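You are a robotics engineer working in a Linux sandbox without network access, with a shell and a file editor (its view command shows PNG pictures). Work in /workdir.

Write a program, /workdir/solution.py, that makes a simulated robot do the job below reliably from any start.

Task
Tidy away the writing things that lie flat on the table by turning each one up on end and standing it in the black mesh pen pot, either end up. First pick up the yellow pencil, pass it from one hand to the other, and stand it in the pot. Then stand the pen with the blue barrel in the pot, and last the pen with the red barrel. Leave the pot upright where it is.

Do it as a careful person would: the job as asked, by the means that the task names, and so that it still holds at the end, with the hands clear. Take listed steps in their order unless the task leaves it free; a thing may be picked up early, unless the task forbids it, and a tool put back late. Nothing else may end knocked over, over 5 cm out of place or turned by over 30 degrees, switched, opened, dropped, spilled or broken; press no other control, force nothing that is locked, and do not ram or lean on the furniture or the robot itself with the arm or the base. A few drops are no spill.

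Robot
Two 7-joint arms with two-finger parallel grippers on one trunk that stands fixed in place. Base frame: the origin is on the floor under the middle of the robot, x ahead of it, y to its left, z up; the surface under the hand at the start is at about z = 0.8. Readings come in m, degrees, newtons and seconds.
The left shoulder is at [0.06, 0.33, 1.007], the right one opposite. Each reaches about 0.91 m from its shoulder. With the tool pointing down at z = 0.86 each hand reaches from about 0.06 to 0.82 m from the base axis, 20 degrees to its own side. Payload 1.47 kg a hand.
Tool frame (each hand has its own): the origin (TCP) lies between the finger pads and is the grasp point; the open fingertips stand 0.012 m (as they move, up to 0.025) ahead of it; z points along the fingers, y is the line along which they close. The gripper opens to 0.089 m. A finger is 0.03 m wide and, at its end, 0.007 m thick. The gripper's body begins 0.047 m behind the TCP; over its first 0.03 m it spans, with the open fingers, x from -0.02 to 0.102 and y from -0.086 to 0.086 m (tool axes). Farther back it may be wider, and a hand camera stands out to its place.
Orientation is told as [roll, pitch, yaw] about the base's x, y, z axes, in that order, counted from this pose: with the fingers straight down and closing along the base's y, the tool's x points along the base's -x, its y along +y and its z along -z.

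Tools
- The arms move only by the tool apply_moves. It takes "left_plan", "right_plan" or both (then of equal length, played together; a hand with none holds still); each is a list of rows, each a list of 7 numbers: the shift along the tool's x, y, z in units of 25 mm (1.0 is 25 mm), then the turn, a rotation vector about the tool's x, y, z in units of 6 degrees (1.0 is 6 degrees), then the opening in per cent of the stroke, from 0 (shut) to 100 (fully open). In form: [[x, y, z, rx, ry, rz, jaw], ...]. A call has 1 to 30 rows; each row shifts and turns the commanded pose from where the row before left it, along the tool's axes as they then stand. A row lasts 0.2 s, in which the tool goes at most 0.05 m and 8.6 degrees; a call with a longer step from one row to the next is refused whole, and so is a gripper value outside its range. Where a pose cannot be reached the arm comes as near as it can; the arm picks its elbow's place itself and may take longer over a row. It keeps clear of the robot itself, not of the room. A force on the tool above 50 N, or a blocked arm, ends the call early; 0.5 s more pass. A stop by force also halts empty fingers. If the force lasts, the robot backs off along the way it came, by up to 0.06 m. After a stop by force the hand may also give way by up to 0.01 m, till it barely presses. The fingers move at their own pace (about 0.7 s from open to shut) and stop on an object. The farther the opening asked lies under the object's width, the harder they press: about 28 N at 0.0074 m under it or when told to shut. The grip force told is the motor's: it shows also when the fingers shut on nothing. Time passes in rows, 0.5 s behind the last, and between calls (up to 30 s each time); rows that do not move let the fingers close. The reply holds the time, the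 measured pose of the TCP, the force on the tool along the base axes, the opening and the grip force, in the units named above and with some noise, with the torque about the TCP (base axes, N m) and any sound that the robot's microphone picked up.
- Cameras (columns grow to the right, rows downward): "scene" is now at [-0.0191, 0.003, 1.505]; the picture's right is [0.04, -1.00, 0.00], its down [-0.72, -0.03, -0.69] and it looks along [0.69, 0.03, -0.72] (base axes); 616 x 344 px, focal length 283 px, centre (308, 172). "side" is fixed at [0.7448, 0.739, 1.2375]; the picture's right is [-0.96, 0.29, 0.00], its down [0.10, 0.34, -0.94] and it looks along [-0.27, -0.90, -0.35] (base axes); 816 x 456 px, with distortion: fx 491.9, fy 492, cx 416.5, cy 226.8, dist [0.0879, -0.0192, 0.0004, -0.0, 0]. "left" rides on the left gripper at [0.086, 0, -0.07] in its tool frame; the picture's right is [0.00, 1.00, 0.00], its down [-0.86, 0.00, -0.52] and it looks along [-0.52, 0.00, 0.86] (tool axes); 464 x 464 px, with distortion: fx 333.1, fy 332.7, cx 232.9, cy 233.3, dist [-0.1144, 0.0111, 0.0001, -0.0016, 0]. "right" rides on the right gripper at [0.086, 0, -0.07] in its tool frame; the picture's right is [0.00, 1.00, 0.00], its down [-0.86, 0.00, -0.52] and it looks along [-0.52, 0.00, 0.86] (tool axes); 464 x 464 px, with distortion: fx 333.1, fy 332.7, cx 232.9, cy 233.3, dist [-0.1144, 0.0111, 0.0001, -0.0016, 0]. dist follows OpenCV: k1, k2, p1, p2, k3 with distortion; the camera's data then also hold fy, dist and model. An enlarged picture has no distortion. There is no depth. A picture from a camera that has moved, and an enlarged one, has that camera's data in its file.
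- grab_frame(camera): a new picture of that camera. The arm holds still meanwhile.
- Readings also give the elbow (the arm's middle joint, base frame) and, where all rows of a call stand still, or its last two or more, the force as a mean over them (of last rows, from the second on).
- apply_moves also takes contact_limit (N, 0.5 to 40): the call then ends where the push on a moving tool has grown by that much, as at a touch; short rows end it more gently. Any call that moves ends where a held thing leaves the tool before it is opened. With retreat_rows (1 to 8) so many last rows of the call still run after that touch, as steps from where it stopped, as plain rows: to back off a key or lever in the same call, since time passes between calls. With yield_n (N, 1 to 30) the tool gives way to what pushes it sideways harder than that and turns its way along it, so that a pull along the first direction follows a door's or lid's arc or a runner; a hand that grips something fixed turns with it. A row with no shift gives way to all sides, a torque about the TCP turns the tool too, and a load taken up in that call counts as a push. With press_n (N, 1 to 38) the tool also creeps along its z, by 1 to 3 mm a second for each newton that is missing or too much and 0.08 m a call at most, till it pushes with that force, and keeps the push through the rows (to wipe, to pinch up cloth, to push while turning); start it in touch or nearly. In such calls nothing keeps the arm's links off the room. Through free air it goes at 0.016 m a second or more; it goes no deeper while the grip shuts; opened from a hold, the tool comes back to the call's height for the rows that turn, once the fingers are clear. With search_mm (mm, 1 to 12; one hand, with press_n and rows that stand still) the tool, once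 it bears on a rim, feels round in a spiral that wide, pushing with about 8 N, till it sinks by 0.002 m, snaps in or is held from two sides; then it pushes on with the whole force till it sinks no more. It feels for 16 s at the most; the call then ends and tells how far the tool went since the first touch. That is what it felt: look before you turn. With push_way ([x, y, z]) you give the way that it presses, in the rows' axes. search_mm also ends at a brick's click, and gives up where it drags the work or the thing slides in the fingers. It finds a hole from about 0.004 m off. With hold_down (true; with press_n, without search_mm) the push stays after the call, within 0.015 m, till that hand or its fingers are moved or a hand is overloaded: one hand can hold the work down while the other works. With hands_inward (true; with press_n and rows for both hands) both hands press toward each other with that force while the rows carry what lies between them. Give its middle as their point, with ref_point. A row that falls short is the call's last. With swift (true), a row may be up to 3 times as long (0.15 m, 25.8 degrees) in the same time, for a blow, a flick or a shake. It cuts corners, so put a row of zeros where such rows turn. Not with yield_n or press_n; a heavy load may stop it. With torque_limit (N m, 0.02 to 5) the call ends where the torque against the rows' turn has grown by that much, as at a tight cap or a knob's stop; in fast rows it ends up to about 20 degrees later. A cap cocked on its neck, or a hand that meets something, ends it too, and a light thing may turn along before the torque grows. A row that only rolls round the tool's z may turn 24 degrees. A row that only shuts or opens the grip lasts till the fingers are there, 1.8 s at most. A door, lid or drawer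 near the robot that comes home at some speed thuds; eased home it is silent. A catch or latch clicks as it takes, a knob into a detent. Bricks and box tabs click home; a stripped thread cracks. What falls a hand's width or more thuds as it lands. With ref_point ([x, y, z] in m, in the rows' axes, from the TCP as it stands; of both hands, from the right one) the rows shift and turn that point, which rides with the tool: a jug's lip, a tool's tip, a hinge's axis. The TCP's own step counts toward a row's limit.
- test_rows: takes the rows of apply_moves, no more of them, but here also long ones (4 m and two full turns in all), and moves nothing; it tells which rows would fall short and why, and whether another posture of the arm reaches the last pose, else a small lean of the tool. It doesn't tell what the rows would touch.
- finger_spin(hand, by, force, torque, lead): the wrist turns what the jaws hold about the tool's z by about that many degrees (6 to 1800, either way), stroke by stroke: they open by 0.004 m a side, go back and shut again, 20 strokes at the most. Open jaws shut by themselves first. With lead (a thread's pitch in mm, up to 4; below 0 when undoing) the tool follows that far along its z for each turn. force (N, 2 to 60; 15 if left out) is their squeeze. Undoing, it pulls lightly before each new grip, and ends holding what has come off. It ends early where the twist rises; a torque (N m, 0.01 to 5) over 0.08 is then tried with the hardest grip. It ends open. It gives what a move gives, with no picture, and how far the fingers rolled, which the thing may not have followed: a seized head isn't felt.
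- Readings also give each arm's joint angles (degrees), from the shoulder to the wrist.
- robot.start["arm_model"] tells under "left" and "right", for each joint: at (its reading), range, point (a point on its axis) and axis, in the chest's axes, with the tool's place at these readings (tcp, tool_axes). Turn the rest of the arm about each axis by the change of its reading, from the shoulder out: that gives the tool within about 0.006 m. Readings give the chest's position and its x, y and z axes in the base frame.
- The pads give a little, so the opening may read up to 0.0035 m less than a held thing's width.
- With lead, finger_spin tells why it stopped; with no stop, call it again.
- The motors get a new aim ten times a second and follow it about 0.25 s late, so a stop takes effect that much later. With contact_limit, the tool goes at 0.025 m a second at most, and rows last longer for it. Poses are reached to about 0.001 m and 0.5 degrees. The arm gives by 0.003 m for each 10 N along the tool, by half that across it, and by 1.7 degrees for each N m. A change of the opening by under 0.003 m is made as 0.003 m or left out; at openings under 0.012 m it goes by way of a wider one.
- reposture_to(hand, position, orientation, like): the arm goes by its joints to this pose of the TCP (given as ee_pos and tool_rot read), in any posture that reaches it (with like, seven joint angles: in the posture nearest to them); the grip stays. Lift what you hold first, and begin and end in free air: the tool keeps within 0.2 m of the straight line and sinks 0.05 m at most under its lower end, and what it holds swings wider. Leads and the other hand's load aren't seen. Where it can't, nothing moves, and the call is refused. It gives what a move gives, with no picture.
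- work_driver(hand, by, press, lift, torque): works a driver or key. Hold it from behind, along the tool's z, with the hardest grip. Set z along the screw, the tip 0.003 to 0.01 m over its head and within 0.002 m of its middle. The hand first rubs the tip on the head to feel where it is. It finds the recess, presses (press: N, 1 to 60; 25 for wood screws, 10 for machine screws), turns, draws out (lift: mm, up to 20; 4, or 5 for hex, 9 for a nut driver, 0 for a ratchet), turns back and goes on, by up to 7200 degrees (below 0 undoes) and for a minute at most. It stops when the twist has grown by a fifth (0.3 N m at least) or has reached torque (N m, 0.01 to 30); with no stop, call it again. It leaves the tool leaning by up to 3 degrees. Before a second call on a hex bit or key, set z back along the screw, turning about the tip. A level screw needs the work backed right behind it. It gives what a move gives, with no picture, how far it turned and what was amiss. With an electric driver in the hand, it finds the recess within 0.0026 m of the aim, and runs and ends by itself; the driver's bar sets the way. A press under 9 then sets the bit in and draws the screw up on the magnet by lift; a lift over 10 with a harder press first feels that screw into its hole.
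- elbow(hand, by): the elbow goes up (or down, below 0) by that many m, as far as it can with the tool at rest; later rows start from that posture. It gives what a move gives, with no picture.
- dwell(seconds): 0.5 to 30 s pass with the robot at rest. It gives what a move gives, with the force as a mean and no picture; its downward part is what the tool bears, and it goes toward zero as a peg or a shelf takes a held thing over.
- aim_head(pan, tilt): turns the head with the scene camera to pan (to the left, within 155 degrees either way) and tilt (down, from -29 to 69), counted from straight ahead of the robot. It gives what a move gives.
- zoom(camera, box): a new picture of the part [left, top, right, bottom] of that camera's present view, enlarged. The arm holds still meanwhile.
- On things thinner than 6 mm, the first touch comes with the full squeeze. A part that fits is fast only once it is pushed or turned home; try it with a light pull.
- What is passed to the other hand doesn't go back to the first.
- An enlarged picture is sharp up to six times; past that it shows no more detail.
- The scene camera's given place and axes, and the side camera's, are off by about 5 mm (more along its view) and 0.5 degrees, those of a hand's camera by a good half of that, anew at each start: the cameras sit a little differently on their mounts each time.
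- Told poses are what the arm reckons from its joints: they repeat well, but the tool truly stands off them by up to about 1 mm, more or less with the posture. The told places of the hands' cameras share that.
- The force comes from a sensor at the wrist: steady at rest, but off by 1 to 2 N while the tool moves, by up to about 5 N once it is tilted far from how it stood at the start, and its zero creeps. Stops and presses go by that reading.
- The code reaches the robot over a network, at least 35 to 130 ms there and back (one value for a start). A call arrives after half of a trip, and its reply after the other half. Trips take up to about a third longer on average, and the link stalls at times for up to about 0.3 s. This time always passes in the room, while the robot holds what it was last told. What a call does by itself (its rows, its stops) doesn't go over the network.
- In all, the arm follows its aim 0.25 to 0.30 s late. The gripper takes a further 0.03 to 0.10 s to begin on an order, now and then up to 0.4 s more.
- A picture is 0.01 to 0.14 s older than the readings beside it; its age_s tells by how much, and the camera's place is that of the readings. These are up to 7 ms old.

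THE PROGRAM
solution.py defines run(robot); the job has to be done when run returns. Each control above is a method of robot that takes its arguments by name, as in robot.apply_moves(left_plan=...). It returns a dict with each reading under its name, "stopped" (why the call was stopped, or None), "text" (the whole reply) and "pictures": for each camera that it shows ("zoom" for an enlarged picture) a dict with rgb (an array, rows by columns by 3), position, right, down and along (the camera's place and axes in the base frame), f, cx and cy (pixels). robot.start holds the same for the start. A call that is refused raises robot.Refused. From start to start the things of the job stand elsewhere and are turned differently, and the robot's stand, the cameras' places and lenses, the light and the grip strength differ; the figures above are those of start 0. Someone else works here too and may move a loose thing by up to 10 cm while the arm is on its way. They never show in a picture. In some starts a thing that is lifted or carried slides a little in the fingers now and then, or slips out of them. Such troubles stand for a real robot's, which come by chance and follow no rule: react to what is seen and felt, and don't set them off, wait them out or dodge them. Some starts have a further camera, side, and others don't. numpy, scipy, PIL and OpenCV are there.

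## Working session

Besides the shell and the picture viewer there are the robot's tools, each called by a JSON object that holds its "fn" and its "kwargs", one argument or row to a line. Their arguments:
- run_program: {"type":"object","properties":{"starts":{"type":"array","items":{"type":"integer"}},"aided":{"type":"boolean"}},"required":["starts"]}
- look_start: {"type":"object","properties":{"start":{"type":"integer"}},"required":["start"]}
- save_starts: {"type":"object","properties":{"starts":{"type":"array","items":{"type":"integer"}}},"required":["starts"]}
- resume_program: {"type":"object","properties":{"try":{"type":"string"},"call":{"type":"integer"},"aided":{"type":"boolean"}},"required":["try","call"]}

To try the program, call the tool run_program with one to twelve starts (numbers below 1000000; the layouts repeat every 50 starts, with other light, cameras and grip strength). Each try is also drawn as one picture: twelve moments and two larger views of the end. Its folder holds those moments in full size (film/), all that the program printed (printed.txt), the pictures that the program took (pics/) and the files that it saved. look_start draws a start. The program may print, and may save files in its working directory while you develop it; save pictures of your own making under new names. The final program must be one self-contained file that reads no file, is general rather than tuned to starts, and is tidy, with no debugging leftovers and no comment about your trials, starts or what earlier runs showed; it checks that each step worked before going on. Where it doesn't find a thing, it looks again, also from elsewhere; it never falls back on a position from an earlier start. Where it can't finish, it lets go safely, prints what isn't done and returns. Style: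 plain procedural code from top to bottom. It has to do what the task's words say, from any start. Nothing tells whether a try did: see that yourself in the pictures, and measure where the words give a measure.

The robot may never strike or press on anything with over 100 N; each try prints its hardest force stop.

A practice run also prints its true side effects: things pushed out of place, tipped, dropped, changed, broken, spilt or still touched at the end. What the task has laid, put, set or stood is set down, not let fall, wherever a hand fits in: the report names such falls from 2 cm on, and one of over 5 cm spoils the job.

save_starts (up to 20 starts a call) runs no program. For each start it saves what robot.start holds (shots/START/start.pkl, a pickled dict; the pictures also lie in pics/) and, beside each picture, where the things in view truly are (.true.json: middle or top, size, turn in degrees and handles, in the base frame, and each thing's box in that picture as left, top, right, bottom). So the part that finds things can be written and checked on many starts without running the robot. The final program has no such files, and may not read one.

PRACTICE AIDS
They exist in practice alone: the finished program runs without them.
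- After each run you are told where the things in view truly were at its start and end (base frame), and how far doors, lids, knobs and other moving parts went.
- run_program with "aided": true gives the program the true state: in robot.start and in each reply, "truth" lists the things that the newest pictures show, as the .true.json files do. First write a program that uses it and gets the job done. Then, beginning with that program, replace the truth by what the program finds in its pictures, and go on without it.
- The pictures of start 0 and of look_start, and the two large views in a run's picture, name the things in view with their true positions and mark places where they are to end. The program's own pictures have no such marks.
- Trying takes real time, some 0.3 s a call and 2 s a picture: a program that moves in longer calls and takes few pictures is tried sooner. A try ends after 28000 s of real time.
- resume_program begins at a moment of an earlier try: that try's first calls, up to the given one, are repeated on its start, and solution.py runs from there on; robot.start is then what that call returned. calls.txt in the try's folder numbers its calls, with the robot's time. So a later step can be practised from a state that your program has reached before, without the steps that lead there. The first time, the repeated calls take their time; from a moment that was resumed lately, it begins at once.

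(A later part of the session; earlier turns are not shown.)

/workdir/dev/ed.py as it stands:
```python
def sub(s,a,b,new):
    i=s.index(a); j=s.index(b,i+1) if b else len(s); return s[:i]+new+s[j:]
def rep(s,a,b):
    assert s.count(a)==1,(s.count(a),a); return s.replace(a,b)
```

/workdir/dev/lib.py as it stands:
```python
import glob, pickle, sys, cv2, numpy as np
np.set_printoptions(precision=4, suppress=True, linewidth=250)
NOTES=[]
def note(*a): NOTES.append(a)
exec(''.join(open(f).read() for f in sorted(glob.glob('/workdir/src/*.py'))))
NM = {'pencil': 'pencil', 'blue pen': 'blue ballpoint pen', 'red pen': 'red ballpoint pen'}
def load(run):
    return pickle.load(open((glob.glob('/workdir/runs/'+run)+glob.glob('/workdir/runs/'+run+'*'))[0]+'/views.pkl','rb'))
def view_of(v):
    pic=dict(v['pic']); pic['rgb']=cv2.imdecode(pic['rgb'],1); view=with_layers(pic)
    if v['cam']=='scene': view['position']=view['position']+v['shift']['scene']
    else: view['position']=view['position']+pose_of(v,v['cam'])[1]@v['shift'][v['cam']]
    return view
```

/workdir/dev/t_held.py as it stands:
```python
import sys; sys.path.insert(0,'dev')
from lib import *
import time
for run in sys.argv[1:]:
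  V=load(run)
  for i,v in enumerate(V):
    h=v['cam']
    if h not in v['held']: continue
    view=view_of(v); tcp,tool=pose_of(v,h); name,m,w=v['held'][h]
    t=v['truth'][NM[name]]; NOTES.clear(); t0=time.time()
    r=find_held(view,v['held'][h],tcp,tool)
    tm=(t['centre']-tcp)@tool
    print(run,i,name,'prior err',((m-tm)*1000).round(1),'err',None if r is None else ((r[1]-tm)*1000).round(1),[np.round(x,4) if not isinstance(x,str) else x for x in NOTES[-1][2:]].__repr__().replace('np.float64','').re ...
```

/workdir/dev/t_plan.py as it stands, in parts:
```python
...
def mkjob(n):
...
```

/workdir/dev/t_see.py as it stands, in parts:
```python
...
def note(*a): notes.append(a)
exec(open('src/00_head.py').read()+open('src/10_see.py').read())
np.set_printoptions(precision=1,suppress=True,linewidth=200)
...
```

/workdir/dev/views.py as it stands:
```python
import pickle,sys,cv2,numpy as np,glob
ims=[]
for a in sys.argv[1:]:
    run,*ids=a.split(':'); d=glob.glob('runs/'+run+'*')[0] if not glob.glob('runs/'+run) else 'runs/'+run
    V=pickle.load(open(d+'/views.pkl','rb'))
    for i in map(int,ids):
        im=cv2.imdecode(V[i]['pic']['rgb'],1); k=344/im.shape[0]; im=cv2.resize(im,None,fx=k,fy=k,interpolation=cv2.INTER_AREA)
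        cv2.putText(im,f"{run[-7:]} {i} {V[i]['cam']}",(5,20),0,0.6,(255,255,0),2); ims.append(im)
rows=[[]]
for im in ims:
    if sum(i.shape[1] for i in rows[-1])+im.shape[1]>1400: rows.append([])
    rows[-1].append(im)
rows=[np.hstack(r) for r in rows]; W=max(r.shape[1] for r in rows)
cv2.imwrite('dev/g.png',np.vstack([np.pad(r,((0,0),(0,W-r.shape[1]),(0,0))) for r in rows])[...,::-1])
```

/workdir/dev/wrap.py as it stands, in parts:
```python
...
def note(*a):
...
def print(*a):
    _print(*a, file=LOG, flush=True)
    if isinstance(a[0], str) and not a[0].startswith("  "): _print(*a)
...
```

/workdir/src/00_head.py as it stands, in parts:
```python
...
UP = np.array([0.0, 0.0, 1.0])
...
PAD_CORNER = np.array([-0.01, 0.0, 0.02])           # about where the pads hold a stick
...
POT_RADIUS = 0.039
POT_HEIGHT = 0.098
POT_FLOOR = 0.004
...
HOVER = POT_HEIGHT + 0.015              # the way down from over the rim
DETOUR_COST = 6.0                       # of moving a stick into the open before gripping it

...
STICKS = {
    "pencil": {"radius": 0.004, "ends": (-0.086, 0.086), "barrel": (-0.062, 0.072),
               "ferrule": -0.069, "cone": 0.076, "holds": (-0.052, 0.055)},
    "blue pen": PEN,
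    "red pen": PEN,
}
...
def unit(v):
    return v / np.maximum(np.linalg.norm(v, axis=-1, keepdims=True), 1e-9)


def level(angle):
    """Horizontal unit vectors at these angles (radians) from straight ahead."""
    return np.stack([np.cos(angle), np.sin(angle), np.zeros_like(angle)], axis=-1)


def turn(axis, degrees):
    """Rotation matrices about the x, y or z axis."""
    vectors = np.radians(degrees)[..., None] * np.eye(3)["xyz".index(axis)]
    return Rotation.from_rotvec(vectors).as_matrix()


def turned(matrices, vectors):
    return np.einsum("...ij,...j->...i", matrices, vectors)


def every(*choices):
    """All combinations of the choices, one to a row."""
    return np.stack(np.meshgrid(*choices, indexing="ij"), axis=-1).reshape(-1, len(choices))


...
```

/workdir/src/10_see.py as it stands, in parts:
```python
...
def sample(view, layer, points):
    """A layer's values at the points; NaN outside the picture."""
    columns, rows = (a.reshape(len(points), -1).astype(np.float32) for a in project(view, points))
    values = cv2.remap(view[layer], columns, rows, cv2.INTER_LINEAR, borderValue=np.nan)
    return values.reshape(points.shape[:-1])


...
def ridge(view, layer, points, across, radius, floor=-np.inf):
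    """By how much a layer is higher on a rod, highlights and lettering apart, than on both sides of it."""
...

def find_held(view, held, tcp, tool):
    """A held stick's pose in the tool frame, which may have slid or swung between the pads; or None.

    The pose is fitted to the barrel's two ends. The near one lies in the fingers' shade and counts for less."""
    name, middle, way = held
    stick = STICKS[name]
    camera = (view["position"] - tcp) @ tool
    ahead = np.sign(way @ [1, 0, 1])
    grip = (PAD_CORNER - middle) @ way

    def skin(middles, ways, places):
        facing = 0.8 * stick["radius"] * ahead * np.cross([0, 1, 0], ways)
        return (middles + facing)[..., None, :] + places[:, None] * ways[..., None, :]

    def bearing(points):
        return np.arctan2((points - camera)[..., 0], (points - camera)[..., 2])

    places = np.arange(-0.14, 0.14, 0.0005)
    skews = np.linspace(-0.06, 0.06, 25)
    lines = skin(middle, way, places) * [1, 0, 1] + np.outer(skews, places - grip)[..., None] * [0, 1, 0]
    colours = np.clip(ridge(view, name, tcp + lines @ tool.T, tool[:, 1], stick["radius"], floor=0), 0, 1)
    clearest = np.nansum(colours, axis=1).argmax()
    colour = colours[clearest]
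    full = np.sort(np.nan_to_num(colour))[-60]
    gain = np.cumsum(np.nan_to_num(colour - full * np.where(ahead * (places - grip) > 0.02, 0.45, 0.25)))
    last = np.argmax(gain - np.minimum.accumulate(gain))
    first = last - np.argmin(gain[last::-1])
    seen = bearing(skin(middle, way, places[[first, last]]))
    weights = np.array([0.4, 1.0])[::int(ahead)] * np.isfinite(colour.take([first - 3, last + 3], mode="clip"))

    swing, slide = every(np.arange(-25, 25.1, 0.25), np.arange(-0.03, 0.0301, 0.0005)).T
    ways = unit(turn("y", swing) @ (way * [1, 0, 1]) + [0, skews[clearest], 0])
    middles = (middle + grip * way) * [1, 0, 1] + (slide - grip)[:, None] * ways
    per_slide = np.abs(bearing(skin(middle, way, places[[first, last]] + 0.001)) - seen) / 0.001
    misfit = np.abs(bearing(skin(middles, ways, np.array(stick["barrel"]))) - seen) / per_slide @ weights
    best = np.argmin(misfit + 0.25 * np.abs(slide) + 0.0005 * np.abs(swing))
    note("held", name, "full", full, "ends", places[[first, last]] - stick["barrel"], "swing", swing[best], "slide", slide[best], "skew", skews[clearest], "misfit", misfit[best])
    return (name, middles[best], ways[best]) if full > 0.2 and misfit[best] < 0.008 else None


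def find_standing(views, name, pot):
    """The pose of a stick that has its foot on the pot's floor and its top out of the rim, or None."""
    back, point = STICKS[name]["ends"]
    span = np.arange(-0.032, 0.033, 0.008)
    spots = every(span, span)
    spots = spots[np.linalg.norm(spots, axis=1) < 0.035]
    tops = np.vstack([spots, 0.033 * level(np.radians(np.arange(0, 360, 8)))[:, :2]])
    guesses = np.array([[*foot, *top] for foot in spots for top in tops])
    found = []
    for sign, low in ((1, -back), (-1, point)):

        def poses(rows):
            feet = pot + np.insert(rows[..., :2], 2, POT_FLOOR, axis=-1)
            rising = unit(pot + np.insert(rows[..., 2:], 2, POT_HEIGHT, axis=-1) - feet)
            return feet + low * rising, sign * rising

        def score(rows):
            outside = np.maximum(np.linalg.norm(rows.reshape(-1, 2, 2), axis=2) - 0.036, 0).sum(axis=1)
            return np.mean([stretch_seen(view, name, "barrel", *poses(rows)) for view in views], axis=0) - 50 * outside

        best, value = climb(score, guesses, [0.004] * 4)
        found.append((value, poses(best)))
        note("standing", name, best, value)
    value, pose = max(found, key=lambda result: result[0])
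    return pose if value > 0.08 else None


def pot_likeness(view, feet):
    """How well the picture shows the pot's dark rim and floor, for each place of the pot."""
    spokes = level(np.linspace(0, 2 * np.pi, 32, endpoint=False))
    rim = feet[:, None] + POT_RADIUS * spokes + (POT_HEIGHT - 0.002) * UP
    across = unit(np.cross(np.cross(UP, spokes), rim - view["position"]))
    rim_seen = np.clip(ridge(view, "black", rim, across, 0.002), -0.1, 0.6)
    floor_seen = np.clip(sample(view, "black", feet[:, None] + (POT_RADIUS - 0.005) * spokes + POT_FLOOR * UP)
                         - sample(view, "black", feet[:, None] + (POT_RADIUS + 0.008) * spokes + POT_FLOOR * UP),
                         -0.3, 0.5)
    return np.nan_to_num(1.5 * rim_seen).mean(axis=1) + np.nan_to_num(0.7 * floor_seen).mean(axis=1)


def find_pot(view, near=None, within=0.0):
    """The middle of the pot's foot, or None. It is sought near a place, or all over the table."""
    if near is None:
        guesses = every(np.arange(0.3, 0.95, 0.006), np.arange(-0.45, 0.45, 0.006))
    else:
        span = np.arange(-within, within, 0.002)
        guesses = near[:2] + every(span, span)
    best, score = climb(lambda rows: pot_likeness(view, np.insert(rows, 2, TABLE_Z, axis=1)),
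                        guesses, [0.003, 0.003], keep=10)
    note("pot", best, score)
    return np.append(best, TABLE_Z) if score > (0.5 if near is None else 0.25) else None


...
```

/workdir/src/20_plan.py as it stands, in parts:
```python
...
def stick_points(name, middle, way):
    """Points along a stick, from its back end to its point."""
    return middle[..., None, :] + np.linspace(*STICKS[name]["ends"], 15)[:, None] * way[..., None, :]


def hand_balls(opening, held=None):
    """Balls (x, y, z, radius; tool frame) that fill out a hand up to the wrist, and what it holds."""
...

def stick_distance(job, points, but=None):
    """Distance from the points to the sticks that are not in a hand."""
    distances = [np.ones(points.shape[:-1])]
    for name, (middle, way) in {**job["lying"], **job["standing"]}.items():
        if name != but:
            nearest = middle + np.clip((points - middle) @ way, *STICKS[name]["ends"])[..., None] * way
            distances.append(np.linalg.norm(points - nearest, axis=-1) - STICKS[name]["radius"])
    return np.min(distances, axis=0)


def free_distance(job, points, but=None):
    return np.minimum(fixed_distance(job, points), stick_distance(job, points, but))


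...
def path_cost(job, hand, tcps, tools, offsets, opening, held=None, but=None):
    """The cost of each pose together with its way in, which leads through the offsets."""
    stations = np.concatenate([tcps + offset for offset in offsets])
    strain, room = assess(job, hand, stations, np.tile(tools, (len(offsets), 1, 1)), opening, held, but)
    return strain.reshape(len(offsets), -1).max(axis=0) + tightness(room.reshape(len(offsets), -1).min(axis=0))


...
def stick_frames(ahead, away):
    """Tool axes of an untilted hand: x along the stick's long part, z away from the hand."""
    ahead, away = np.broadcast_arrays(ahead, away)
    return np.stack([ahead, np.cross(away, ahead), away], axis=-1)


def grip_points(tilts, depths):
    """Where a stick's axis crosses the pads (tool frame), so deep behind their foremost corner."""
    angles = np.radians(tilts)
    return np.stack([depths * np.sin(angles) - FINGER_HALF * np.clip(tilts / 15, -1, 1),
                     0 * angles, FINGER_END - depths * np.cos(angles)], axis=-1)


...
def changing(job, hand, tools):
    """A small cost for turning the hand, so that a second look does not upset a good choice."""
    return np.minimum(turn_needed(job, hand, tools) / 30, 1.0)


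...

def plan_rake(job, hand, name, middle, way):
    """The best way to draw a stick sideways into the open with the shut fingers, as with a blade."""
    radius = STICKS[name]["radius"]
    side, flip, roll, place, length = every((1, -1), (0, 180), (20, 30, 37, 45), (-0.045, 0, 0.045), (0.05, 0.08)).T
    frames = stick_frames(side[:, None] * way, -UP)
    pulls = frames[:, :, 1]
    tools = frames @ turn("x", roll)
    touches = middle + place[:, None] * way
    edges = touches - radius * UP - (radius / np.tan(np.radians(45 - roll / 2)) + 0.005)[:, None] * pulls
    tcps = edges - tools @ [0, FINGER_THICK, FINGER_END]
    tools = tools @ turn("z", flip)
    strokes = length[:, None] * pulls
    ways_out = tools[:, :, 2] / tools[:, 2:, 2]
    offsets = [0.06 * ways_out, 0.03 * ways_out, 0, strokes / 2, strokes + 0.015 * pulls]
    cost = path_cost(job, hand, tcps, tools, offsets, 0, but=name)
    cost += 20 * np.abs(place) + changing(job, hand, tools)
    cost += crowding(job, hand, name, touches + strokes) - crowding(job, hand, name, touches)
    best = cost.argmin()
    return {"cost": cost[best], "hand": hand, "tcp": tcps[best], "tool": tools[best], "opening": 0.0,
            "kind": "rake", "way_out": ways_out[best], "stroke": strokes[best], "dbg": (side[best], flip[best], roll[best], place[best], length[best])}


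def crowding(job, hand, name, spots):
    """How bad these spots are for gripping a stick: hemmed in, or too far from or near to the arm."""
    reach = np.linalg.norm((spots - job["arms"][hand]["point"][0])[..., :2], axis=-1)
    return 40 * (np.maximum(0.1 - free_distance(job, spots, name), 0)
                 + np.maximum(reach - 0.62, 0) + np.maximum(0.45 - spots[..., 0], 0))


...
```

```bash
cd /workdir && python3 - <<'EOF'
import sys; sys.path.insert(0,'dev')
from ed import *
s=open('src/10_see.py').read()
s=sub(s,'def pot_likeness','def find_pot','''def pot_likeness(view, feet):
    """How well the picture shows the pot's dark rim and floor, for each place of the pot."""
    spokes = level(np.linspace(0, 2 * np.pi, 32, endpoint=False))
    rim = feet[:, None] + POT_RADIUS * spokes + (POT_HEIGHT - 0.003) * UP
    floor = feet[:, None] + POT_RADIUS * spokes + POT_FLOOR * UP
    across = unit(np.cross(np.cross(UP, spokes), rim - view["position"]))
    across *= 1 + 0.6 * np.abs(across[..., 2:])

    def darker(inside, outside):
        return sample(view, "black", inside) - sample(view, "black", outside)

    rim_seen = np.mean([np.tanh(2 * darker(rim + side * 0.001 * across, rim + side * 0.0035 * across))
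                        for side in (-1, 1)], axis=0)
    floor_seen = 0.7 * np.clip(darker(floor - 0.005 * spokes, floor + 0.008 * spokes), -0.3, 0.5)
    seen = np.hstack([rim_seen, floor_seen])
    return 2 * np.nansum(seen, axis=1) / np.maximum(np.isfinite(seen).sum(axis=1), 40)


''')
s=rep(s,"if score > (0.5 if near is None else 0.25) else None","if score > least else None")
s=rep(s,"def find_pot(view, near=None, within=0.0):","def find_pot(view, near=None, within=0.0, least=0.5):")
open('src/10_see.py','w').write(s)
EOF
python3 dev/t_held.py $(ls runs | grep "^00[89]\|^010") > dev/held.txt; wc -l dev/held.txt; grep "err None" dev/held.txt | cut -c1-220; cat dev/t_prof.py
```

```text
141 dev/held.txt
008_start2 35 blue pen prior err [-0.5 -0.3 -1. ] err None ['full', np.float32(0.902), 'ends', ([0.022, 0.   ]), 'swing', (0.0), 'slide', (0.0), 'skew', (0.025), 'misfit', (0.0088)] 0.01
008_start3 14 pencil prior err [-1.2 -1.  -3.5] err None ['full', np.float32(1.0), 'ends', ([0.024, 0.   ]), 'swing', (0.0), 'slide', (0.0), 'skew', (0.01), 'misfit', (0.0095)] 0.01
008_start5 13 pencil prior err [0.1 0.  0.7] err None ['full', np.float32(0.7659), 'ends', ([0.0225, 0.0005]), 'swing', (0.0), 'slide', (0.0005), 'skew', (-0.005), 'misfit', (0.0088)] 0.01
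008_start6 39 red pen prior err [-0.   1.1 -4.6] err None ['full', np.float32(0.8287), 'ends', ([0.0225, 0.    ]), 'swing', (0.0), 'slide', (0.0), 'skew', (0.02), 'misfit', (0.0089)] 0.01
008_start7 18 blue pen prior err [-2.2 -0.8 -2.1] err None ['full', np.float32(0.8363), 'ends', ([0.0215, 0.001 ]), 'swing', (0.0), 'slide', (0.001), 'skew', (0.05), 'misfit', (0.0081)] 0.01
008_start9 10 pencil prior err [82.1  2.1 56.1] err None ['full', np.float32(0.9565), 'ends', ([0.0995, 0.0395]), 'swing', (-25.0), 'slide', (0.03), 'skew', (-0.04), 'misfit', (0.0517)] 0.01
008_start9 11 pencil prior err [47.3  1.9 47.7] err None ['full', np.float32(0.8868), 'ends', ([0.0685, 0.    ]), 'swing', (-25.0), 'slide', (0.0075), 'skew', (-0.005), 'misfit', (0.0255)] 0.01
010_start4 20 pencil prior err [-0.5  0.2 -1.4] err None ['full', np.float32(1.0), 'ends', ([0.023 , 0.0025]), 'swing', (0.0), 'slide', (0.0025), 'skew', (-0.005), 'misfit', (0.0083)] 0.01
010_start4 21 pencil prior err [-0.5  0.2 -1.4] err None ['full', np.float32(1.0), 'ends', ([0.0225, 0.0025]), 'swing', (0.0), 'slide', (0.0025), 'skew', (-0.005), 'misfit', (0.0081)] 0.01
010_start9 14 pencil prior err [ 0.1 -1.1  0.1] err None ['full', np.float32(0.8646), 'ends', ([0.0275, 0.0015]), 'swing', (0.0), 'slide', (0.0015), 'skew', (0.01), 'misfit', (0.0106)] 0.01
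010_start9 15 pencil prior err [-0.7 -0.8  0.7] err None ['full', np.float32(0.8558), 'ends', ([0.0275, 0.002 ]), 'swing', (0.0), 'slide', (0.002), 'skew', (0.01), 'misfit', (0.0103)] 0.01
010_start9 40 pencil prior err [0.2 0.6 0.1] err None ['full', np.float32(0.6978), 'ends', ([0.0215, 0.    ]), 'swing', (0.0), 'slide', (0.0), 'skew', (0.015), 'misfit', (0.0084)] 0.01
010_start9 41 pencil prior err [0.2 0.6 0.1] err None ['full', np.float32(0.7154), 'ends', ([ 0.0215, -0.0005]), 'swing', (-0.25), 'slide', (0.0), 'skew', (0.02), 'misfit', (0.0085)] 0.01
010_start9 56 pencil prior err [ 0.  -0.   0.8] err None ['full', np.float32(0.911), 'ends', ([ 0.022 , -0.0005]), 'swing', (-0.25), 'slide', (0.0), 'skew', (0.005), 'misfit', (0.0087)] 0.01
010_start9 94 red pen prior err [ 0.9 -2.  -1. ] err None ['full', np.float32(0.2373), 'ends', ([0.0515, 0.0005]), 'swing', (-25.0), 'slide', (0.0), 'skew', (0.01), 'misfit', (0.0192)] 0.01
import sys; sys.path.insert(0,'dev')
from lib import *
V=load(sys.argv[1]); ims=[]
for i in map(int,sys.argv[2:]):
    v=V[i]; view=view_of(v); h=v['cam']; tcp,tool=pose_of(v,h)
    name,m,w=v['held'][h]
    t=v['truth'][NM[name]]
    s=np.arange(-0.1,0.1,0.0002); a=np.arange(-0.012,0.012,0.0002)
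    pts=tcp+(m+s[None,:,None]*w+a[:,None,None]*np.array([0,1,0]))@tool.T
    c,r=project(view,pts); im=cv2.remap(view['rgb'],c.astype('f4'),r.astype('f4'),cv2.INTER_LINEAR)
    lay=np.nan_to_num(sample(view,name,pts))
    g=(255*(im/255.)**0.5).astype('u1')
    im2=np.repeat((np.clip(lay,0,1)*255).astype('u1')[...,None],3,2)
    im=np.vstack([g,im2]).copy()
    for e in STICKS[name]['barrel']+STICKS[name]['ends']:
        x=int((e+0.1)/0.0002); cv2.line(im,(x,100),(x,140),(0,255,0),1)
    ims.append(im)
cv2.imwrite('dev/g.png',np.vstack(ims)[...,::-1])
```

```bash
cd /workdir && python3 dev/views.py 010_start9:92:93:94:95 008_start5:27; grep "red pen" dev/held.txt | awk '{print $1,$2,$0}' | sed -E 's/^(\S+ \S+) .*(err (None|\[[^]]*\])) .*full., np.float32\(([0-9.]+)\).*ends., \((\[[^]]*\]).*/\1 \2 \4 \5/' | paste - - | cut -c1-200
```

```text
008_start2 44 err [ 0.3 -1.  -0.2] 1.0 [ 0.001 , -0.0005]	008_start2 45 err [ 0.3 -0.4 -0.4] 1.0 [-0.001 , -0.0005]
008_start3 25 err [ 0.1 -0.2 -0.7] 1.0 [0.002, 0.   ]	008_start3 26 err [ 0.5 -2.   0.5] 1.0 [-0.0005,  0.    ]
008_start3 27 err [ 0.4 -2.5  0.4] 1.0 [0.0005, 0.    ]	008_start4 24 err [-1.6  0.3 -2. ] 1.0 [-0.0005, -0.0015]
008_start4 27 err [-1.5  0.2 -1.7] 1.0 [ 0.   , -0.001]	008_start4 30 err [-1.4  0.  -2.3] 0.9907 [-0.0005, -0.001 ]
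008_start4 33 err [-1.1  0.3 -1.3] 0.9858 [-0.0005, -0.001 ]	008_start4 36 err [-1.6  0.  -1.4] 0.9928 [-0.0005, -0.0005]
008_start4 39 err [-1.4  0.8 -2.3] 0.9952 [ 0.0005, -0.0005]	008_start4 42 err [-1.7 -0.  -2.6] 1.0 [0.001, 0.   ]
008_start4 45 err [-1.4  0.5 -2. ] 1.0 [ 0.    , -0.0005]	008_start5 27 err [-3.4 -0.9  4. ] 1.0 [0.012 , 0.0005]
008_start5 28 err [-0.1 -1.2  1.9] 1.0 [-0.013 , -0.0005]	008_start5 29 err [ 0.2 -1.1  1.4] 1.0 [0.    , 0.0005]
008_start6 37 err [-0.2  2.2 -1.8] 0.6832 [ 0.012, -0.001]	008_start6 38 err [-0.   1.2 -3.6] 0.8869 [ 0.0165, -0.002 ]
008_start6 39 err None 0.8287 [0.0225, 0.    ]	008_start7 26 err [-1.   0.7 -1.9] 0.5576 [ 0.0005, -0.0005]
008_start7 27 err [-1.3 -0.3 -2.2] 0.7903 [0.012, 0.   ]	008_start7 28 err [-1.1  0.5 -2.5] 0.7183 [0.0185, 0.    ]
010_start20 68 err [ 0.7 -1.1  0.4] 0.9706 [0.002 , 0.0005]	010_start20 69 err [ 1.1 -1.5 -0. ] 1.0 [0.0025, 0.    ]
010_start20 70 err [ 1.3 -1.   0.9] 0.8801 [ 0.001 , -0.0165]	010_start4 45 err [-0.9  1.3 -1.6] 1.0 [ 0.    , -0.0005]
010_start4 46 err [-1.   0.7 -1.2] 1.0 [0.0075, 0.0005]	010_start4 47 err [-10.4   1.1 -11. ] 0.8724 [ 0.006 , -0.0135]
010_start9 92 err [ 0.4  0.1 -0.3] 1.0 [ 0.002 , -0.0005]	010_start9 93 err [ 0.7 -1.6 -1.1] 1.0 [0., 0.]
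010_start9 94 err None 0.2373 [0.0515, 0.0005]	
```

View /workdir/dev/g.png

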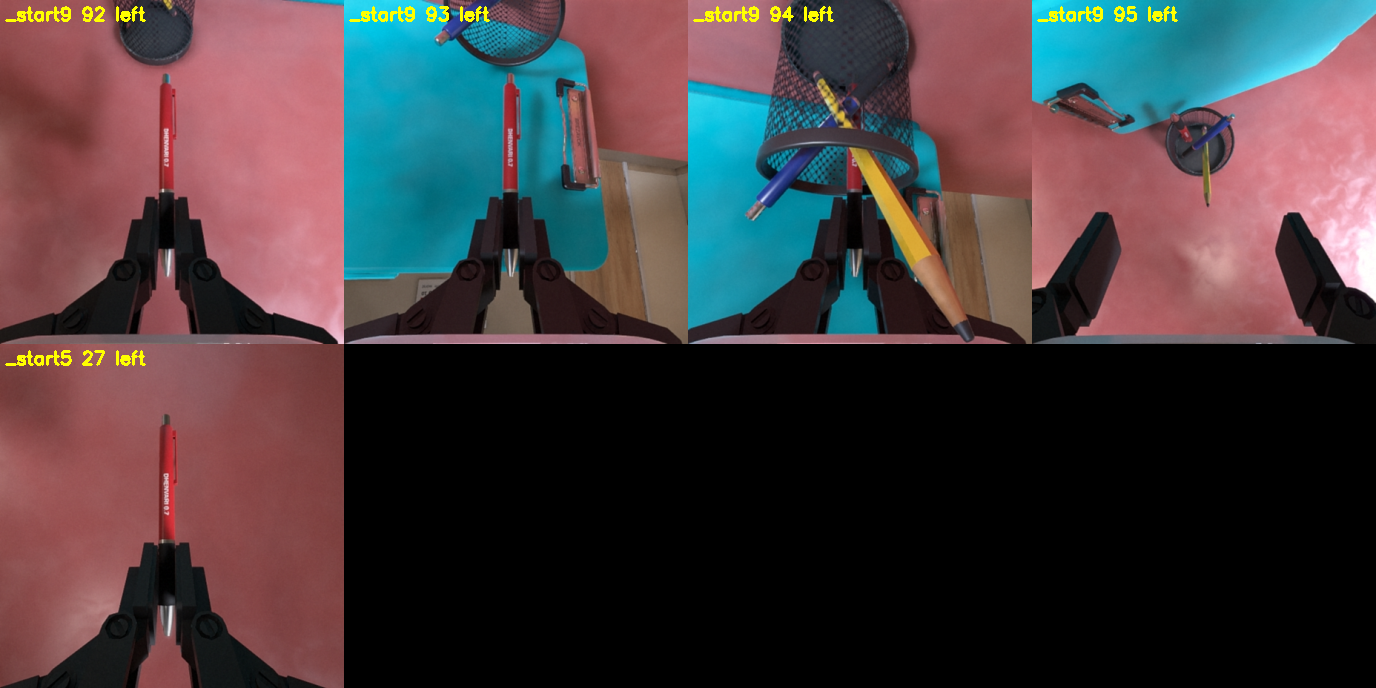

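```bash
cd /workdir && python3 - <<'EOF'
import sys; sys.path.insert(0,'dev')
from ed import *
s=open('src/10_see.py').read()
s=sub(s,'def find_held','def find_standing','''def find_held(view, held, tcp, tool):
    """A held stick's pose in the tool frame, which may have slid or swung between the pads; or None.

    The pose is fitted to the barrel's two ends. In the fingers' shade the barrel may run on unseen."""
    name, middle, way = held
    stick = STICKS[name]
    camera = (view["position"] - tcp) @ tool
    ahead = np.sign(way @ [1, 0, 1])
    grip = (PAD_CORNER - middle) @ way

    def skin(middles, ways, places):
        facing = 0.8 * stick["radius"] * ahead * np.cross([0, 1, 0], ways)
        return (middles + facing)[..., None, :] + places[:, None] * ways[..., None, :]

    def bearing(points):
        return np.arctan2((points - camera)[..., 0], (points - camera)[..., 2])

    places = np.arange(-0.14, 0.14, 0.0005)
    shaded = ahead * (places - grip) < 0.02
    skews = np.linspace(-0.06, 0.06, 25)
    lines = skin(middle, way, places) * [1, 0, 1] + np.outer(skews, places - grip)[..., None] * [0, 1, 0]
    colours = np.clip(ridge(view, name, tcp + lines @ tool.T, tool[:, 1], stick["radius"], floor=0), 0, 1)
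    clearest = np.nansum(colours, axis=1).argmax()
    colour = colours[clearest]
    full = np.sort(np.nan_to_num(colour))[-60]
    gain = np.cumsum(np.nan_to_num(colour - full * np.where(shaded, 0.25, 0.33)))
    last = np.argmax(gain - np.minimum.accumulate(gain))
    first = last - np.argmin(gain[last::-1])
    seen = bearing(skin(middle, way, places[[first, last]]))
    weights = np.array([0.4, 1.0])[::int(ahead)] * np.isfinite(colour.take([first - 3, last + 3], mode="clip"))

    swing, slide = every(np.arange(-25, 25.1, 0.25), np.arange(-0.03, 0.0301, 0.0005)).T
    ways = unit(turn("y", swing) @ (way * [1, 0, 1]) + [0, skews[clearest], 0])
    middles = (middle + grip * way) * [1, 0, 1] + (slide - grip)[:, None] * ways
    per_slide = (bearing(skin(middle, way, places[[first, last]] + ahead * 0.001)) - seen) / 0.001
    beyond = (bearing(skin(middles, ways, np.array(stick["barrel"]))) - seen) / per_slide
    misfit = np.where(shaded[[first, last]] & (beyond < 0), 0, np.abs(beyond)) @ weights
    best = np.argmin(misfit + 0.25 * np.abs(slide) + 0.0005 * np.abs(swing))
    note("held", name, "full", full, "ends", places[[first, last]] - stick["barrel"], "swing", swing[best], "slide", slide[best], "skew", skews[clearest], "misfit", misfit[best])
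    return (name, middles[best], ways[best]) if full > 0.2 and misfit[best] < 0.008 else None


''')
open('src/10_see.py','w').write(s)
s=open('dev/t_held.py').read()
s=rep(s,"    view=view_of(v);","    if v['who'][-2]=='stand_in_pot' and run>='009': continue\n    view=view_of(v);")
open('dev/t_held.py','w').write(s)
EOF
python3 dev/t_held.py $(ls runs | grep "^00[89]\|^010") > dev/held.txt; python3 - <<'EOF'
import re
for l in open('/workdir/dev/held.txt'):
    m=re.search(r"\] err (None|\[(.*?)\])",l)
    if m[1]=='None' or max(abs(float(x)) for x in m[2].split())>3.5: print(l.strip()[:220])
EOF
```

```text
008_start3 20 blue pen prior err [-2.4  0.2 -4.3] err [-2.4 -0.5 -4.3] ['full', np.float32(0.9328), 'ends', ([0.0005, 0.    ]), 'swing', (0.0), 'slide', (0.0), 'skew', (0.005), 'misfit', (0.0)] 0.01
008_start6 38 red pen prior err [ 1.4  2.5 -2.2] err [-0.   1.2 -3.6] ['full', np.float32(0.8869), 'ends', ([ 0.0165, -0.002 ]), 'swing', (0.0), 'slide', (-0.002), 'skew', (0.03), 'misfit', (0.0001)] 0.01
008_start6 39 red pen prior err [-0.   1.1 -4.6] err [ 0.3  0.7 -4.2] ['full', np.float32(0.8287), 'ends', ([0.0225, 0.0005]), 'swing', (0.0), 'slide', (0.0005), 'skew', (0.02), 'misfit', (0.0)] 0.01
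008_start8 17 pencil prior err [ 0.9  0.7 -0.7] err [4.1 0.2 2.5] ['full', np.float32(1.0), 'ends', ([0.0065, 0.0045]), 'swing', (0.0), 'slide', (0.0045), 'skew', (0.0), 'misfit', (0.0)] 0.01
008_start9 10 pencil prior err [82.1  2.1 56.1] err None ['full', np.float32(0.9565), 'ends', ([0.0995, 0.0395]), 'swing', (-25.0), 'slide', (0.03), 'skew', (-0.04), 'misfit', (0.0516)] 0.01
008_start9 11 pencil prior err [47.3  1.9 47.7] err None ['full', np.float32(0.8868), 'ends', ([0.0685, 0.    ]), 'swing', (-25.0), 'slide', (0.03), 'skew', (-0.005), 'misfit', (0.0166)] 0.01
008_start9 12 pencil prior err [37.2  0.2 34.7] err [41.5  0.3 21.5] ['full', np.float32(0.8994), 'ends', ([0.0395, 0.0005]), 'swing', (-11.5), 'slide', (0.014), 'skew', (0.02), 'misfit', (0.0)] 0.01
008_start9 13 pencil prior err [41.2  0.6 20.7] err [41.7  0.6 19.8] ['full', np.float32(0.9789), 'ends', ([0.001, 0.   ]), 'swing', (0.0), 'slide', (0.001), 'skew', (0.025), 'misfit', (0.0)] 0.01
008_start9 14 pencil prior err [42.   0.4 19.2] err [42.   0.4 19.2] ['full', np.float32(0.9882), 'ends', ([-0.002, -0.001]), 'swing', (0.5), 'slide', (0.0), 'skew', (0.025), 'misfit', (0.0001)] 0.01
008_start9 15 pencil prior err [41.5  0.5 20.6] err [41.2  0.5 21.1] ['full', np.float32(0.972), 'ends', ([-0.0005, -0.0005]), 'swing', (0.0), 'slide', (-0.0005), 'skew', (0.03), 'misfit', (0.0)] 0.01
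008_start9 16 pencil prior err [41.7  0.1 21.1] err [41.7  0.1 21.1] ['full', np.float32(0.9933), 'ends', ([-0.002,  0.001]), 'swing', (0.5), 'slide', (0.0), 'skew', (0.025), 'misfit', (0.0003)] 0.01
008_start9 17 pencil prior err [41.9  0.2 20.7] err [41.9  0.2 20.7] ['full', np.float32(0.991), 'ends', ([0., 0.]), 'swing', (0.0), 'slide', (0.0), 'skew', (0.025), 'misfit', (0.0)] 0.01
008_start9 18 pencil prior err [41.9  0.2 20.7] err [41.9  0.2 20.7] ['full', np.float32(0.9946), 'ends', ([-0.001,  0.   ]), 'swing', (0.25), 'slide', (0.0), 'skew', (0.025), 'misfit', (0.0001)] 0.01
008_start9 19 pencil prior err [41.9  0.2 20.7] err [41.8  0.2 20.7] ['full', np.float32(0.9916), 'ends', ([-0.001,  0.   ]), 'swing', (0.25), 'slide', (0.0), 'skew', (0.025), 'misfit', (0.0001)] 0.01
008_start9 20 pencil prior err [41.9  0.2 20.7] err [41.9  0.2 20.7] ['full', np.float32(0.977), 'ends', ([-0.001,  0.   ]), 'swing', (0.25), 'slide', (0.0), 'skew', (0.025), 'misfit', (0.0001)] 0.01
008_start9 21 pencil prior err [41.7  0.2 21.1] err [41.9  0.2 20.7] ['full', np.float32(0.9692), 'ends', ([-0.0005,  0.0005]), 'swing', (0.25), 'slide', (0.0005), 'skew', (0.025), 'misfit', (0.0001)] 0.01
008_start9 22 pencil prior err [41.9  0.2 20.7] err [41.9  0.2 20.7] ['full', np.float32(0.9783), 'ends', ([-0.001,  0.   ]), 'swing', (0.25), 'slide', (0.0), 'skew', (0.025), 'misfit', (0.0001)] 0.01
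008_start9 23 pencil prior err [41.7  0.2 21.1] err [41.9  0.2 20.7] ['full', np.float32(0.9777), 'ends', ([-0.0005,  0.0005]), 'swing', (0.25), 'slide', (0.0005), 'skew', (0.025), 'misfit', (0.0001)] 0.01
008_start9 24 pencil prior err [41.9  0.2 20.7] err [41.9  0.2 20.7] ['full', np.float32(0.9804), 'ends', ([-0.001,  0.   ]), 'swing', (0.25), 'slide', (0.0), 'skew', (0.025), 'misfit', (0.0001)] 0.01
008_start9 25 pencil prior err [41.9  0.2 20.7] err [41.9  0.2 20.7] ['full', np.float32(0.9637), 'ends', ([-0.001,  0.   ]), 'swing', (0.25), 'slide', (0.0), 'skew', (0.025), 'misfit', (0.0001)] 0.01
010_start20 15 pencil prior err [ 1.4  0.4 -1.4] err [-1.4  0.3 -4.3] ['full', np.float32(1.0), 'ends', ([0.004, 0.002]), 'swing', (0.0), 'slide', (0.004), 'skew', (0.01), 'misfit', (0.0)] 0.01
010_start20 16 pencil prior err [ 1.4 -0.6 -3. ] err [-1.  -0.3 -5.5] ['full', np.float32(1.0), 'ends', ([ 0.0035, -0.0005]), 'swing', (0.0), 'slide', (0.0035), 'skew', (0.005), 'misfit', (0.0)] 0.01
```

```bash
cd /workdir && cat dev/t_plan.py; python3 - <<'EOF'
import json,glob
for n in (8,20,27,37,29,22,14,30):
    f=sorted(glob.glob(f'/workdir/shots/{n}/pics/*scene*.true.json'))[0]
    T=json.load(open(f))
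    T=T if isinstance(T,list) else T.get('things',T)
    print(n,[(t['name'][:8],t.get('centre'),t.get('yaw')) for t in T if any(k in t['name'] for k in ('pen','clip'))])
EOF
```

```text
import sys,json,time; sys.path.insert(0,'dev')
from lib import *
from multiprocessing import Pool
def mkjob(n):
    st=pickle.load(open(f'shots/{n}/start.pkl','rb')); T={}
    for f in glob.glob(f'shots/{n}/pics/*.true.json'):
        j=json.load(open(f)); j=j if isinstance(j,list) else next(v for v in j.values() if isinstance(v,list))
        for t in j: T[t['name']]=t
    job={"now":st,"arms":st["arm_model"],"pot":np.array([*T['pen pot']['centre'][:2],0.8]),"boxes":list(DESK_ENDS),"lying":{},"standing":{},"held":{},"blocked":[]}
    lid=find_lid(with_layers(st['pictures']['scene']))
    for k,dx,dy in (('teal clipboard lid',0.008,-0.021),('teal clipboard latch',-0.003,0.002),('teal clipboard clip',0.013,-0.143),('teal storage clipboard',-0.127,0.004)):
        if k in T: c=T[k]['centre']; lid=np.array([[c[0]+dx,c[1]+dy-0.18,0.8],[c[0]+dx+0.3,c[1]+dy+0.18,1.077]]); break
    job['boxes'].append(lid)
    for name in STICKS:
        t=T.get(NM[name])
        if t: job['lying'][name]=(np.array(t['centre']),level(np.radians(np.float64(t['yaw']))))
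    return job
def one(n):
    try: job=mkjob(n)
    except KeyError: return f'{n} no pot'
    t0=time.time(); out=f"{n} pot {job['pot'][:2]} "
    for name in list(job['lying']):
        tc=standing_costs(job,list(SIDE),name); sc=tc
        if name=='pencil': tc={hand: {tilt: TILTS[tilt] + min(sc[OTHER[hand]].values()) for tilt in TILTS} for hand in SIDE}
        try: p=choose_pick(job,name,list(SIDE),tc)
        except RuntimeError: out+=f'| {name[0]} NONE '; del job['lying'][name]; continue
        out+=f"| {name[0]} {p['kind']}{p['hand'][0]} {p['cost']:.1f} "; del job['lying'][name]
        h=p['hand']; tilt=35
        if p['kind']=='grip':
            tilt=long_part(p['held'])[0]
            if name=='pencil':
                job['held']={h:p['held']}; q=plan_pass(job,h,sc[OTHER[h]]); out+=f"pass {q['cost']:.1f} "; tilt=q['tilt']; h=OTHER[h]
        way=turn('y',-np.float64(tilt))[:,0]; held=(name,grip_points(np.float64(tilt),0.005)-STICKS[name]['holds'][0]*way,way); job['held']={h:held}
        q=plan_stand(job,h,held); out+=f"st {q['cost']:.1f} {[int(x) for x in q['dbg'][:4]]} "
        tcp,tool=standing_pose(job,h,q); job['standing'][name]=(tcp+tool@held[1],tool@held[2]); plan_lay(job,h); job['held']={}
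    v=cheapest([plan_view(job,h,job['pot']+0.07*UP) for h in SIDE])
    return out+f"view {v['cost']:.1f} {time.time()-t0:.0f}s"
if __name__=='__main__':
    for o in Pool(2).imap(one,[int(a) for a in sys.argv[1:]] or range(40)): print(o,flush=True)
8 [('pencil', [0.671, 0.302, 0.804], 175.0), ('pen pot', [0.722, -0.031, 0.849], 56.0), ('blue bal', [0.83, -0.17, 0.805], 92.0), ('red ball', [0.622, -0.093, 0.805], -108.0)]
20 [('pencil', [0.481, 0.355, 0.804], -27.0), ('pen pot', [0.593, 0.04, 0.849], 16.0), ('blue bal', [0.715, -0.111, 0.805], -89.0), ('red ball', [0.484, -0.102, 0.805], -139.0), ('red pen ', [0.535, -0.055, 0.805], None), ('teal cli', [0.776, -0.048, 1.063], None), ('teal cli', [0.765, -0.025, 0.941], None)]
27 [('pencil', [0.554, 0.13, 0.804], -96.0), ('pen pot', [0.725, 0.107, 0.849], 111.0), ('blue bal', [0.777, -0.109, 0.805], 78.0), ('red ball', [0.563, -0.049, 0.805], -133.0)]
37 [('pencil', [0.508, 0.004, 0.804], -76.0), ('pen pot', [0.66, 0.046, 0.849], 157.0), ('blue bal', [0.763, -0.085, 0.805], -57.0), ('red ball', [0.608, -0.167, 0.805], 97.0)]
29 [('pencil', [0.521, 0.292, 0.804], -17.0), ('pen pot', [0.666, 0.103, 0.849], 85.0), ('blue bal', [0.699, -0.068, 0.805], -61.0), ('red ball', [0.518, -0.11, 0.805], 175.0), ('red pen ', [0.588, -0.114, 0.805], None), ('teal cli', [0.776, -0.048, 1.063], None), ('teal cli', [0.765, -0.025, 0.941], None)]
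22 [('pencil', [0.777, 0.255, 0.804], 81.0), ('pen pot', [0.703, -0.024, 0.849], 1.0), ('blue bal', [0.718, -0.14, 0.805], 160.0), ('red ball', [0.552, -0.065, 0.805], -139.0)]
14 [('pencil', [0.487, 0.451, 0.804], -22.0), ('pen pot', [0.556, 0.039, 0.849], 153.0), ('blue bal', [0.581, -0.053, 0.805], 170.0), ('red ball', [0.447, -0.024, 0.805], 114.0), ('red pen ', [0.476, -0.087, 0.805], None), ('teal cli', [0.776, 0.002, 1.063], None)]
30 [('pencil', [0.641, 0.327, 0.804], -92.0), ('pen pot', [0.632, -0.065, 0.849], 99.0), ('blue bal', [0.74, -0.079, 0.805], 48.0), ('red ball', [0.525, -0.157, 0.805], -112.0), ('red pen ', [0.55, -0.092, 0.805], None)]
```

```bash
cd /workdir && grep -h "# lid" runs/010_start8/log.txt runs/010_start20/log.txt; python3 - <<'EOF'
import sys; sys.path.insert(0,'dev')
from t_plan import *
for n in range(40):
    try: job=mkjob(n)
    except KeyError: continue
    lid=job['boxes'][-1]
    for name,(m,w) in job['lying'].items():
        P=stick_points(name,m,w); d=lid[0,0]-P[:,0]
        if d.min()<0.06 and lid[0,1]-0.05<m[1]<lid[1,1]+0.05: print(n,name,'front',lid[0,0].round(3),'y',lid[:,1].round(2),'ends',P[[0,-1],:2].round(3).tolist(),'gap',d[[0,7,-1]].round(3))
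EOF
```

```text
  # lid [[0.8648 -0.2136 0.8] [1.165 0.1369 1.072]] 
  # lid [[0.775 -0.2292 0.8] [1.075 0.1257 1.076]] 
6 blue pen front 0.85 y [-0.19  0.14] ends [[0.67, -0.089], [0.805, -0.07]] gap [0.18  0.112 0.044]
8 blue pen front 0.871 y [-0.16  0.14] ends [[0.833, -0.242], [0.828, -0.105]] gap [0.038 0.041 0.043]
11 blue pen front 0.853 y [-0.15  0.19] ends [[0.7, -0.161], [0.826, -0.108]] gap [0.153 0.09  0.027]
12 pencil front 0.831 y [-0.14  0.19] ends [[0.79, 0.143], [0.694, 0.285]] gap [0.041 0.089 0.137]
15 blue pen front 0.852 y [-0.24  0.09] ends [[0.866, -0.135], [0.748, -0.204]] gap [-0.015  0.045  0.104]
19 blue pen front 0.808 y [-0.13  0.19] ends [[0.774, -0.128], [0.686, -0.023]] gap [0.034 0.078 0.122]
20 blue pen front 0.773 y [-0.23  0.13] ends [[0.714, -0.039], [0.716, -0.176]] gap [0.059 0.058 0.057]
22 blue pen front 0.83 y [-0.17  0.14] ends [[0.786, -0.165], [0.657, -0.118]] gap [0.045 0.109 0.173]
27 blue pen front 0.823 y [-0.19  0.13] ends [[0.762, -0.179], [0.791, -0.045]] gap [0.061 0.047 0.033]
29 blue pen front 0.773 y [-0.23  0.13] ends [[0.664, -0.005], [0.731, -0.125]] gap [0.109 0.076 0.042]
31 blue pen front 0.806 y [-0.11  0.19] ends [[0.803, -0.065], [0.672, -0.027]] gap [0.003 0.069 0.135]
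32 blue pen front 0.82 y [-0.09  0.19] ends [[0.763, -0.039], [0.658, -0.127]] gap [0.057 0.11  0.162]
36 blue pen front 0.83 y [-0.21  0.13] ends [[0.676, -0.119], [0.813, -0.134]] gap [0.153 0.085 0.017]
37 blue pen front 0.824 y [-0.27  0.08] ends [[0.724, -0.025], [0.798, -0.14]] gap [0.1   0.063 0.025]
```

```bash
cd /workdir && python3 - <<'EOF'
import sys; sys.path.insert(0,'dev')
from ed import *
s=open('src/20_plan.py').read()
s=sub(s,'def plan_rake','def crowding','''def plan_rake(job, hand, name, middle, way):
    """The best way to draw a stick sideways into the open, with one finger set down behind it."""
    side, heading, tilt, place, behind = every((1, -1), np.arange(0, 360, 15), (-40, -30, -15, 15, 30, 45),
                                               (-0.04, 0, 0.04), (0.011, 0.015, 0.019)).T
    pulls = side[:, None] * np.cross(UP, way)
    tools = turn("z", heading) @ stick_frames(way, -UP) @ turn("y", tilt)
    far_pad = -np.sign(np.sum(tools[:, :, 1] * pulls, axis=1) + 1e-6) * RAKE_OPENING / 2
    corners = grip_points(tilt, 0.003) + np.outer(far_pad, [0, 1, 0])
    touches = middle + place[:, None] * way
    tcps = touches - STICKS[name]["radius"] * UP - behind[:, None] * pulls - turned(tools, corners)
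    balls = hand_balls(RAKE_OPENING)
    play = (distance_to(name, middle, way, tcps[:, None] + turned(tools[:, None], balls[:, :3])) - balls[:, 3]).min(axis=1)
    gain = crowding(job, hand, name, touches) - crowding(job, hand, name, touches + RAKE_STROKE * pulls)
    ways_out = tools[:, :, 2] / tools[:, 2:, 2]
    overhang = np.maximum(np.sum(ways_out * pulls, axis=1), 0)
    cost = np.where(play > 0.003, 3 * overhang ** 2 + 10 * np.abs(place) - gain + changing(job, hand, tools), np.inf)
    fit = np.isfinite(cost)
    offsets = [0.06 * ways_out[fit], 0, RAKE_STROKE / 2 * pulls[fit], (RAKE_STROKE + 0.015) * pulls[fit]]
    cost[fit] += path_cost(job, hand, tcps[fit], tools[fit], offsets, RAKE_OPENING, but=name)
    best = cost.argmin()
    return {"cost": cost[best], "hand": hand, "tcp": tcps[best], "tool": tools[best], "opening": RAKE_OPENING,
            "kind": "rake", "way_out": ways_out[best], "stroke": RAKE_STROKE * pulls[best], "dbg": (side[best], heading[best], tilt[best], place[best], behind[best], play[best], gain[best])}


''')
s=sub(s,'def stick_distance','def free_distance','''def distance_to(name, middle, way, points):
    """Distance from the points to one stick."""
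    nearest = middle + np.clip((points - middle) @ way, *STICKS[name]["ends"])[..., None] * way
    return np.linalg.norm(points - nearest, axis=-1) - STICKS[name]["radius"]


def stick_distance(job, points, but=None):
    """Distance from the points to the sticks that are not in a hand."""
    poses = {**job["lying"], **job["standing"]}
    distances = [distance_to(name, *pose, points) for name, pose in poses.items() if name != but]
    return np.min([np.ones(points.shape[:-1]), *distances], axis=0)


''')
open('src/20_plan.py','w').write(s)
s=open('src/00_head.py').read()
s=rep(s,"DETOUR_COST = 6.0 ","RAKE_OPENING = 0.05\nRAKE_STROKE = 0.08\nDETOUR_COST = 6.0 ")
open('src/00_head.py','w').write(s)
s=open('dev/t_plan.py').read()
s=rep(s,"""{p['cost']:.1f} "; del""","""{p['cost']:.1f} "+(str(np.round(p['dbg'],3).tolist()) if p['kind']!='grip' else ''); del""")
open('dev/t_plan.py','w').write(s)
EOF
OMP_NUM_THREADS=1 python3 dev/t_plan.py 8 20 27 37 29 22 14 30 33 15 31 19
```

```text
8 pot [ 0.722 -0.031] | p gripl 5.3 pass 2.1 st 1.3 [-15, 0, 0, 3] | b raker -2.8 [1.0, 150.0, -30.0, -0.04, 0.011, 0.004, 4.593]st 6.4 [-15, 0, 3, 3] | r gripr 1.4 st 6.4 [-15, 90, 2, 9] view 4.6 14s
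20 pot [0.593 0.04 ] | p gripl 3.4 pass 1.0 st 1.2 [0, 0, 0, 3] | b raker -0.0 [-1.0, 45.0, 45.0, 0.04, 0.015, 0.003, 4.176]st 6.3 [-15, 0, 3, 3] | r gripl 1.3 st 6.4 [15, 270, 2, 9] view 4.3 14s
27 pot [0.725 0.107] | p gripl 1.1 pass 1.3 st 1.9 [0, 330, 1, 3] | b raker -0.3 [1.0, 75.0, -30.0, -0.04, 0.015, 0.004, 4.729]st 4.9 [-15, 330, 3, 3] | r gripl 1.3 st 6.4 [-45, 60, 2, 9] view 4.7 15s
37 pot [0.66  0.046] | p gripr 1.0 pass 0.6 st 1.3 [15, 0, 0, 3] | b raker -2.3 [-1.0, 210.0, -30.0, 0.0, 0.011, 0.004, 4.229]st 6.3 [-15, 0, 3, 3] | r gripr 1.0 st 6.4 [-15, 90, 2, 9] view 4.4 14s
29 pot [0.666 0.103] | p gripr 4.3 pass 0.8 st 1.5 [15, 0, 0, 3] | b raker -0.6 [-1.0, 15.0, 45.0, 0.04, 0.011, 0.004, 3.313]st 6.3 [-15, 0, 3, 3] | r gripl 1.8 st 6.4 [15, 270, 2, 9] view 4.6 14s
22 pot [ 0.703 -0.024] | p rakel -2.2 [1.0, 15.0, -15.0, 0.0, 0.011, 0.006, 3.195]st 1.5 [15, 0, 0, 3] | b raker -1.2 [1.0, 345.0, -15.0, 0.0, 0.019, 0.006, 2.716]st 6.4 [-15, 0, 3, 3] | r gripl 1.3 st 6.4 [15, 270, 2, 9] view 4.6 16s
14 pot [0.556 0.039] | p gripl 1.3 pass 1.3 st 1.2 [0, 0, 0, 3] | b raker 0.3 [1.0, 150.0, -15.0, 0.0, 0.011, 0.006, 1.629]st 6.1 [-60, 90, 4, 3] | r gripr 1.1 st 6.0 [-30, 150, 2, 9] view 4.2 14s
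30 pot [ 0.632 -0.065] | p gripl 1.0 pass 0.7 st 1.3 [-15, 0, 0, 3] | b shiftr 3.6 [-1.0, -15.0, 0.0, 0.02, 0.018]st 6.1 [-60, 90, 4, 3] | r gripr 1.6 st 6.0 [-30, 150, 2, 9] view 4.3 15s
33 pot [0.713 0.009] | p rakel -2.8 [1.0, 15.0, -30.0, -0.04, 0.011, 0.006, 4.476]st 1.5 [15, 0, 0, 3] | b gripr 1.0 st 6.3 [-15, 0, 3, 3] | r gripr 1.0 st 6.4 [-15, 90, 2, 9] view 4.7 15s
15 pot [0.774 0.061] | p gripl 1.0 pass 1.2 st 2.4 [45, 300, 0, 3] | b gripr 6.0 st 7.3 [0, 30, 2, 9] | r gripr 1.1 st 6.0 [0, 120, 1, 9] view 4.8 13s
31 pot [0.727 0.104] | p gripl 2.1 pass 2.4 st 1.9 [0, 330, 1, 3] | b gripr 1.7 st 4.9 [-15, 330, 3, 3] | r gripr 1.3 st 6.4 [-15, 240, 2, 9] view 4.8 13s
19 pot [0.76  0.063] | p gripl 1.3 pass 0.8 st 3.3 [0, 0, 4, 3] | b raker -2.6 [1.0, 15.0, -30.0, 0.0, 0.011, 0.005, 3.873]st 8.0 [-15, 90, 2, 9] | r gripr 3.0 st 8.0 [45, 270, 2, 9] view 5.0 14s
```

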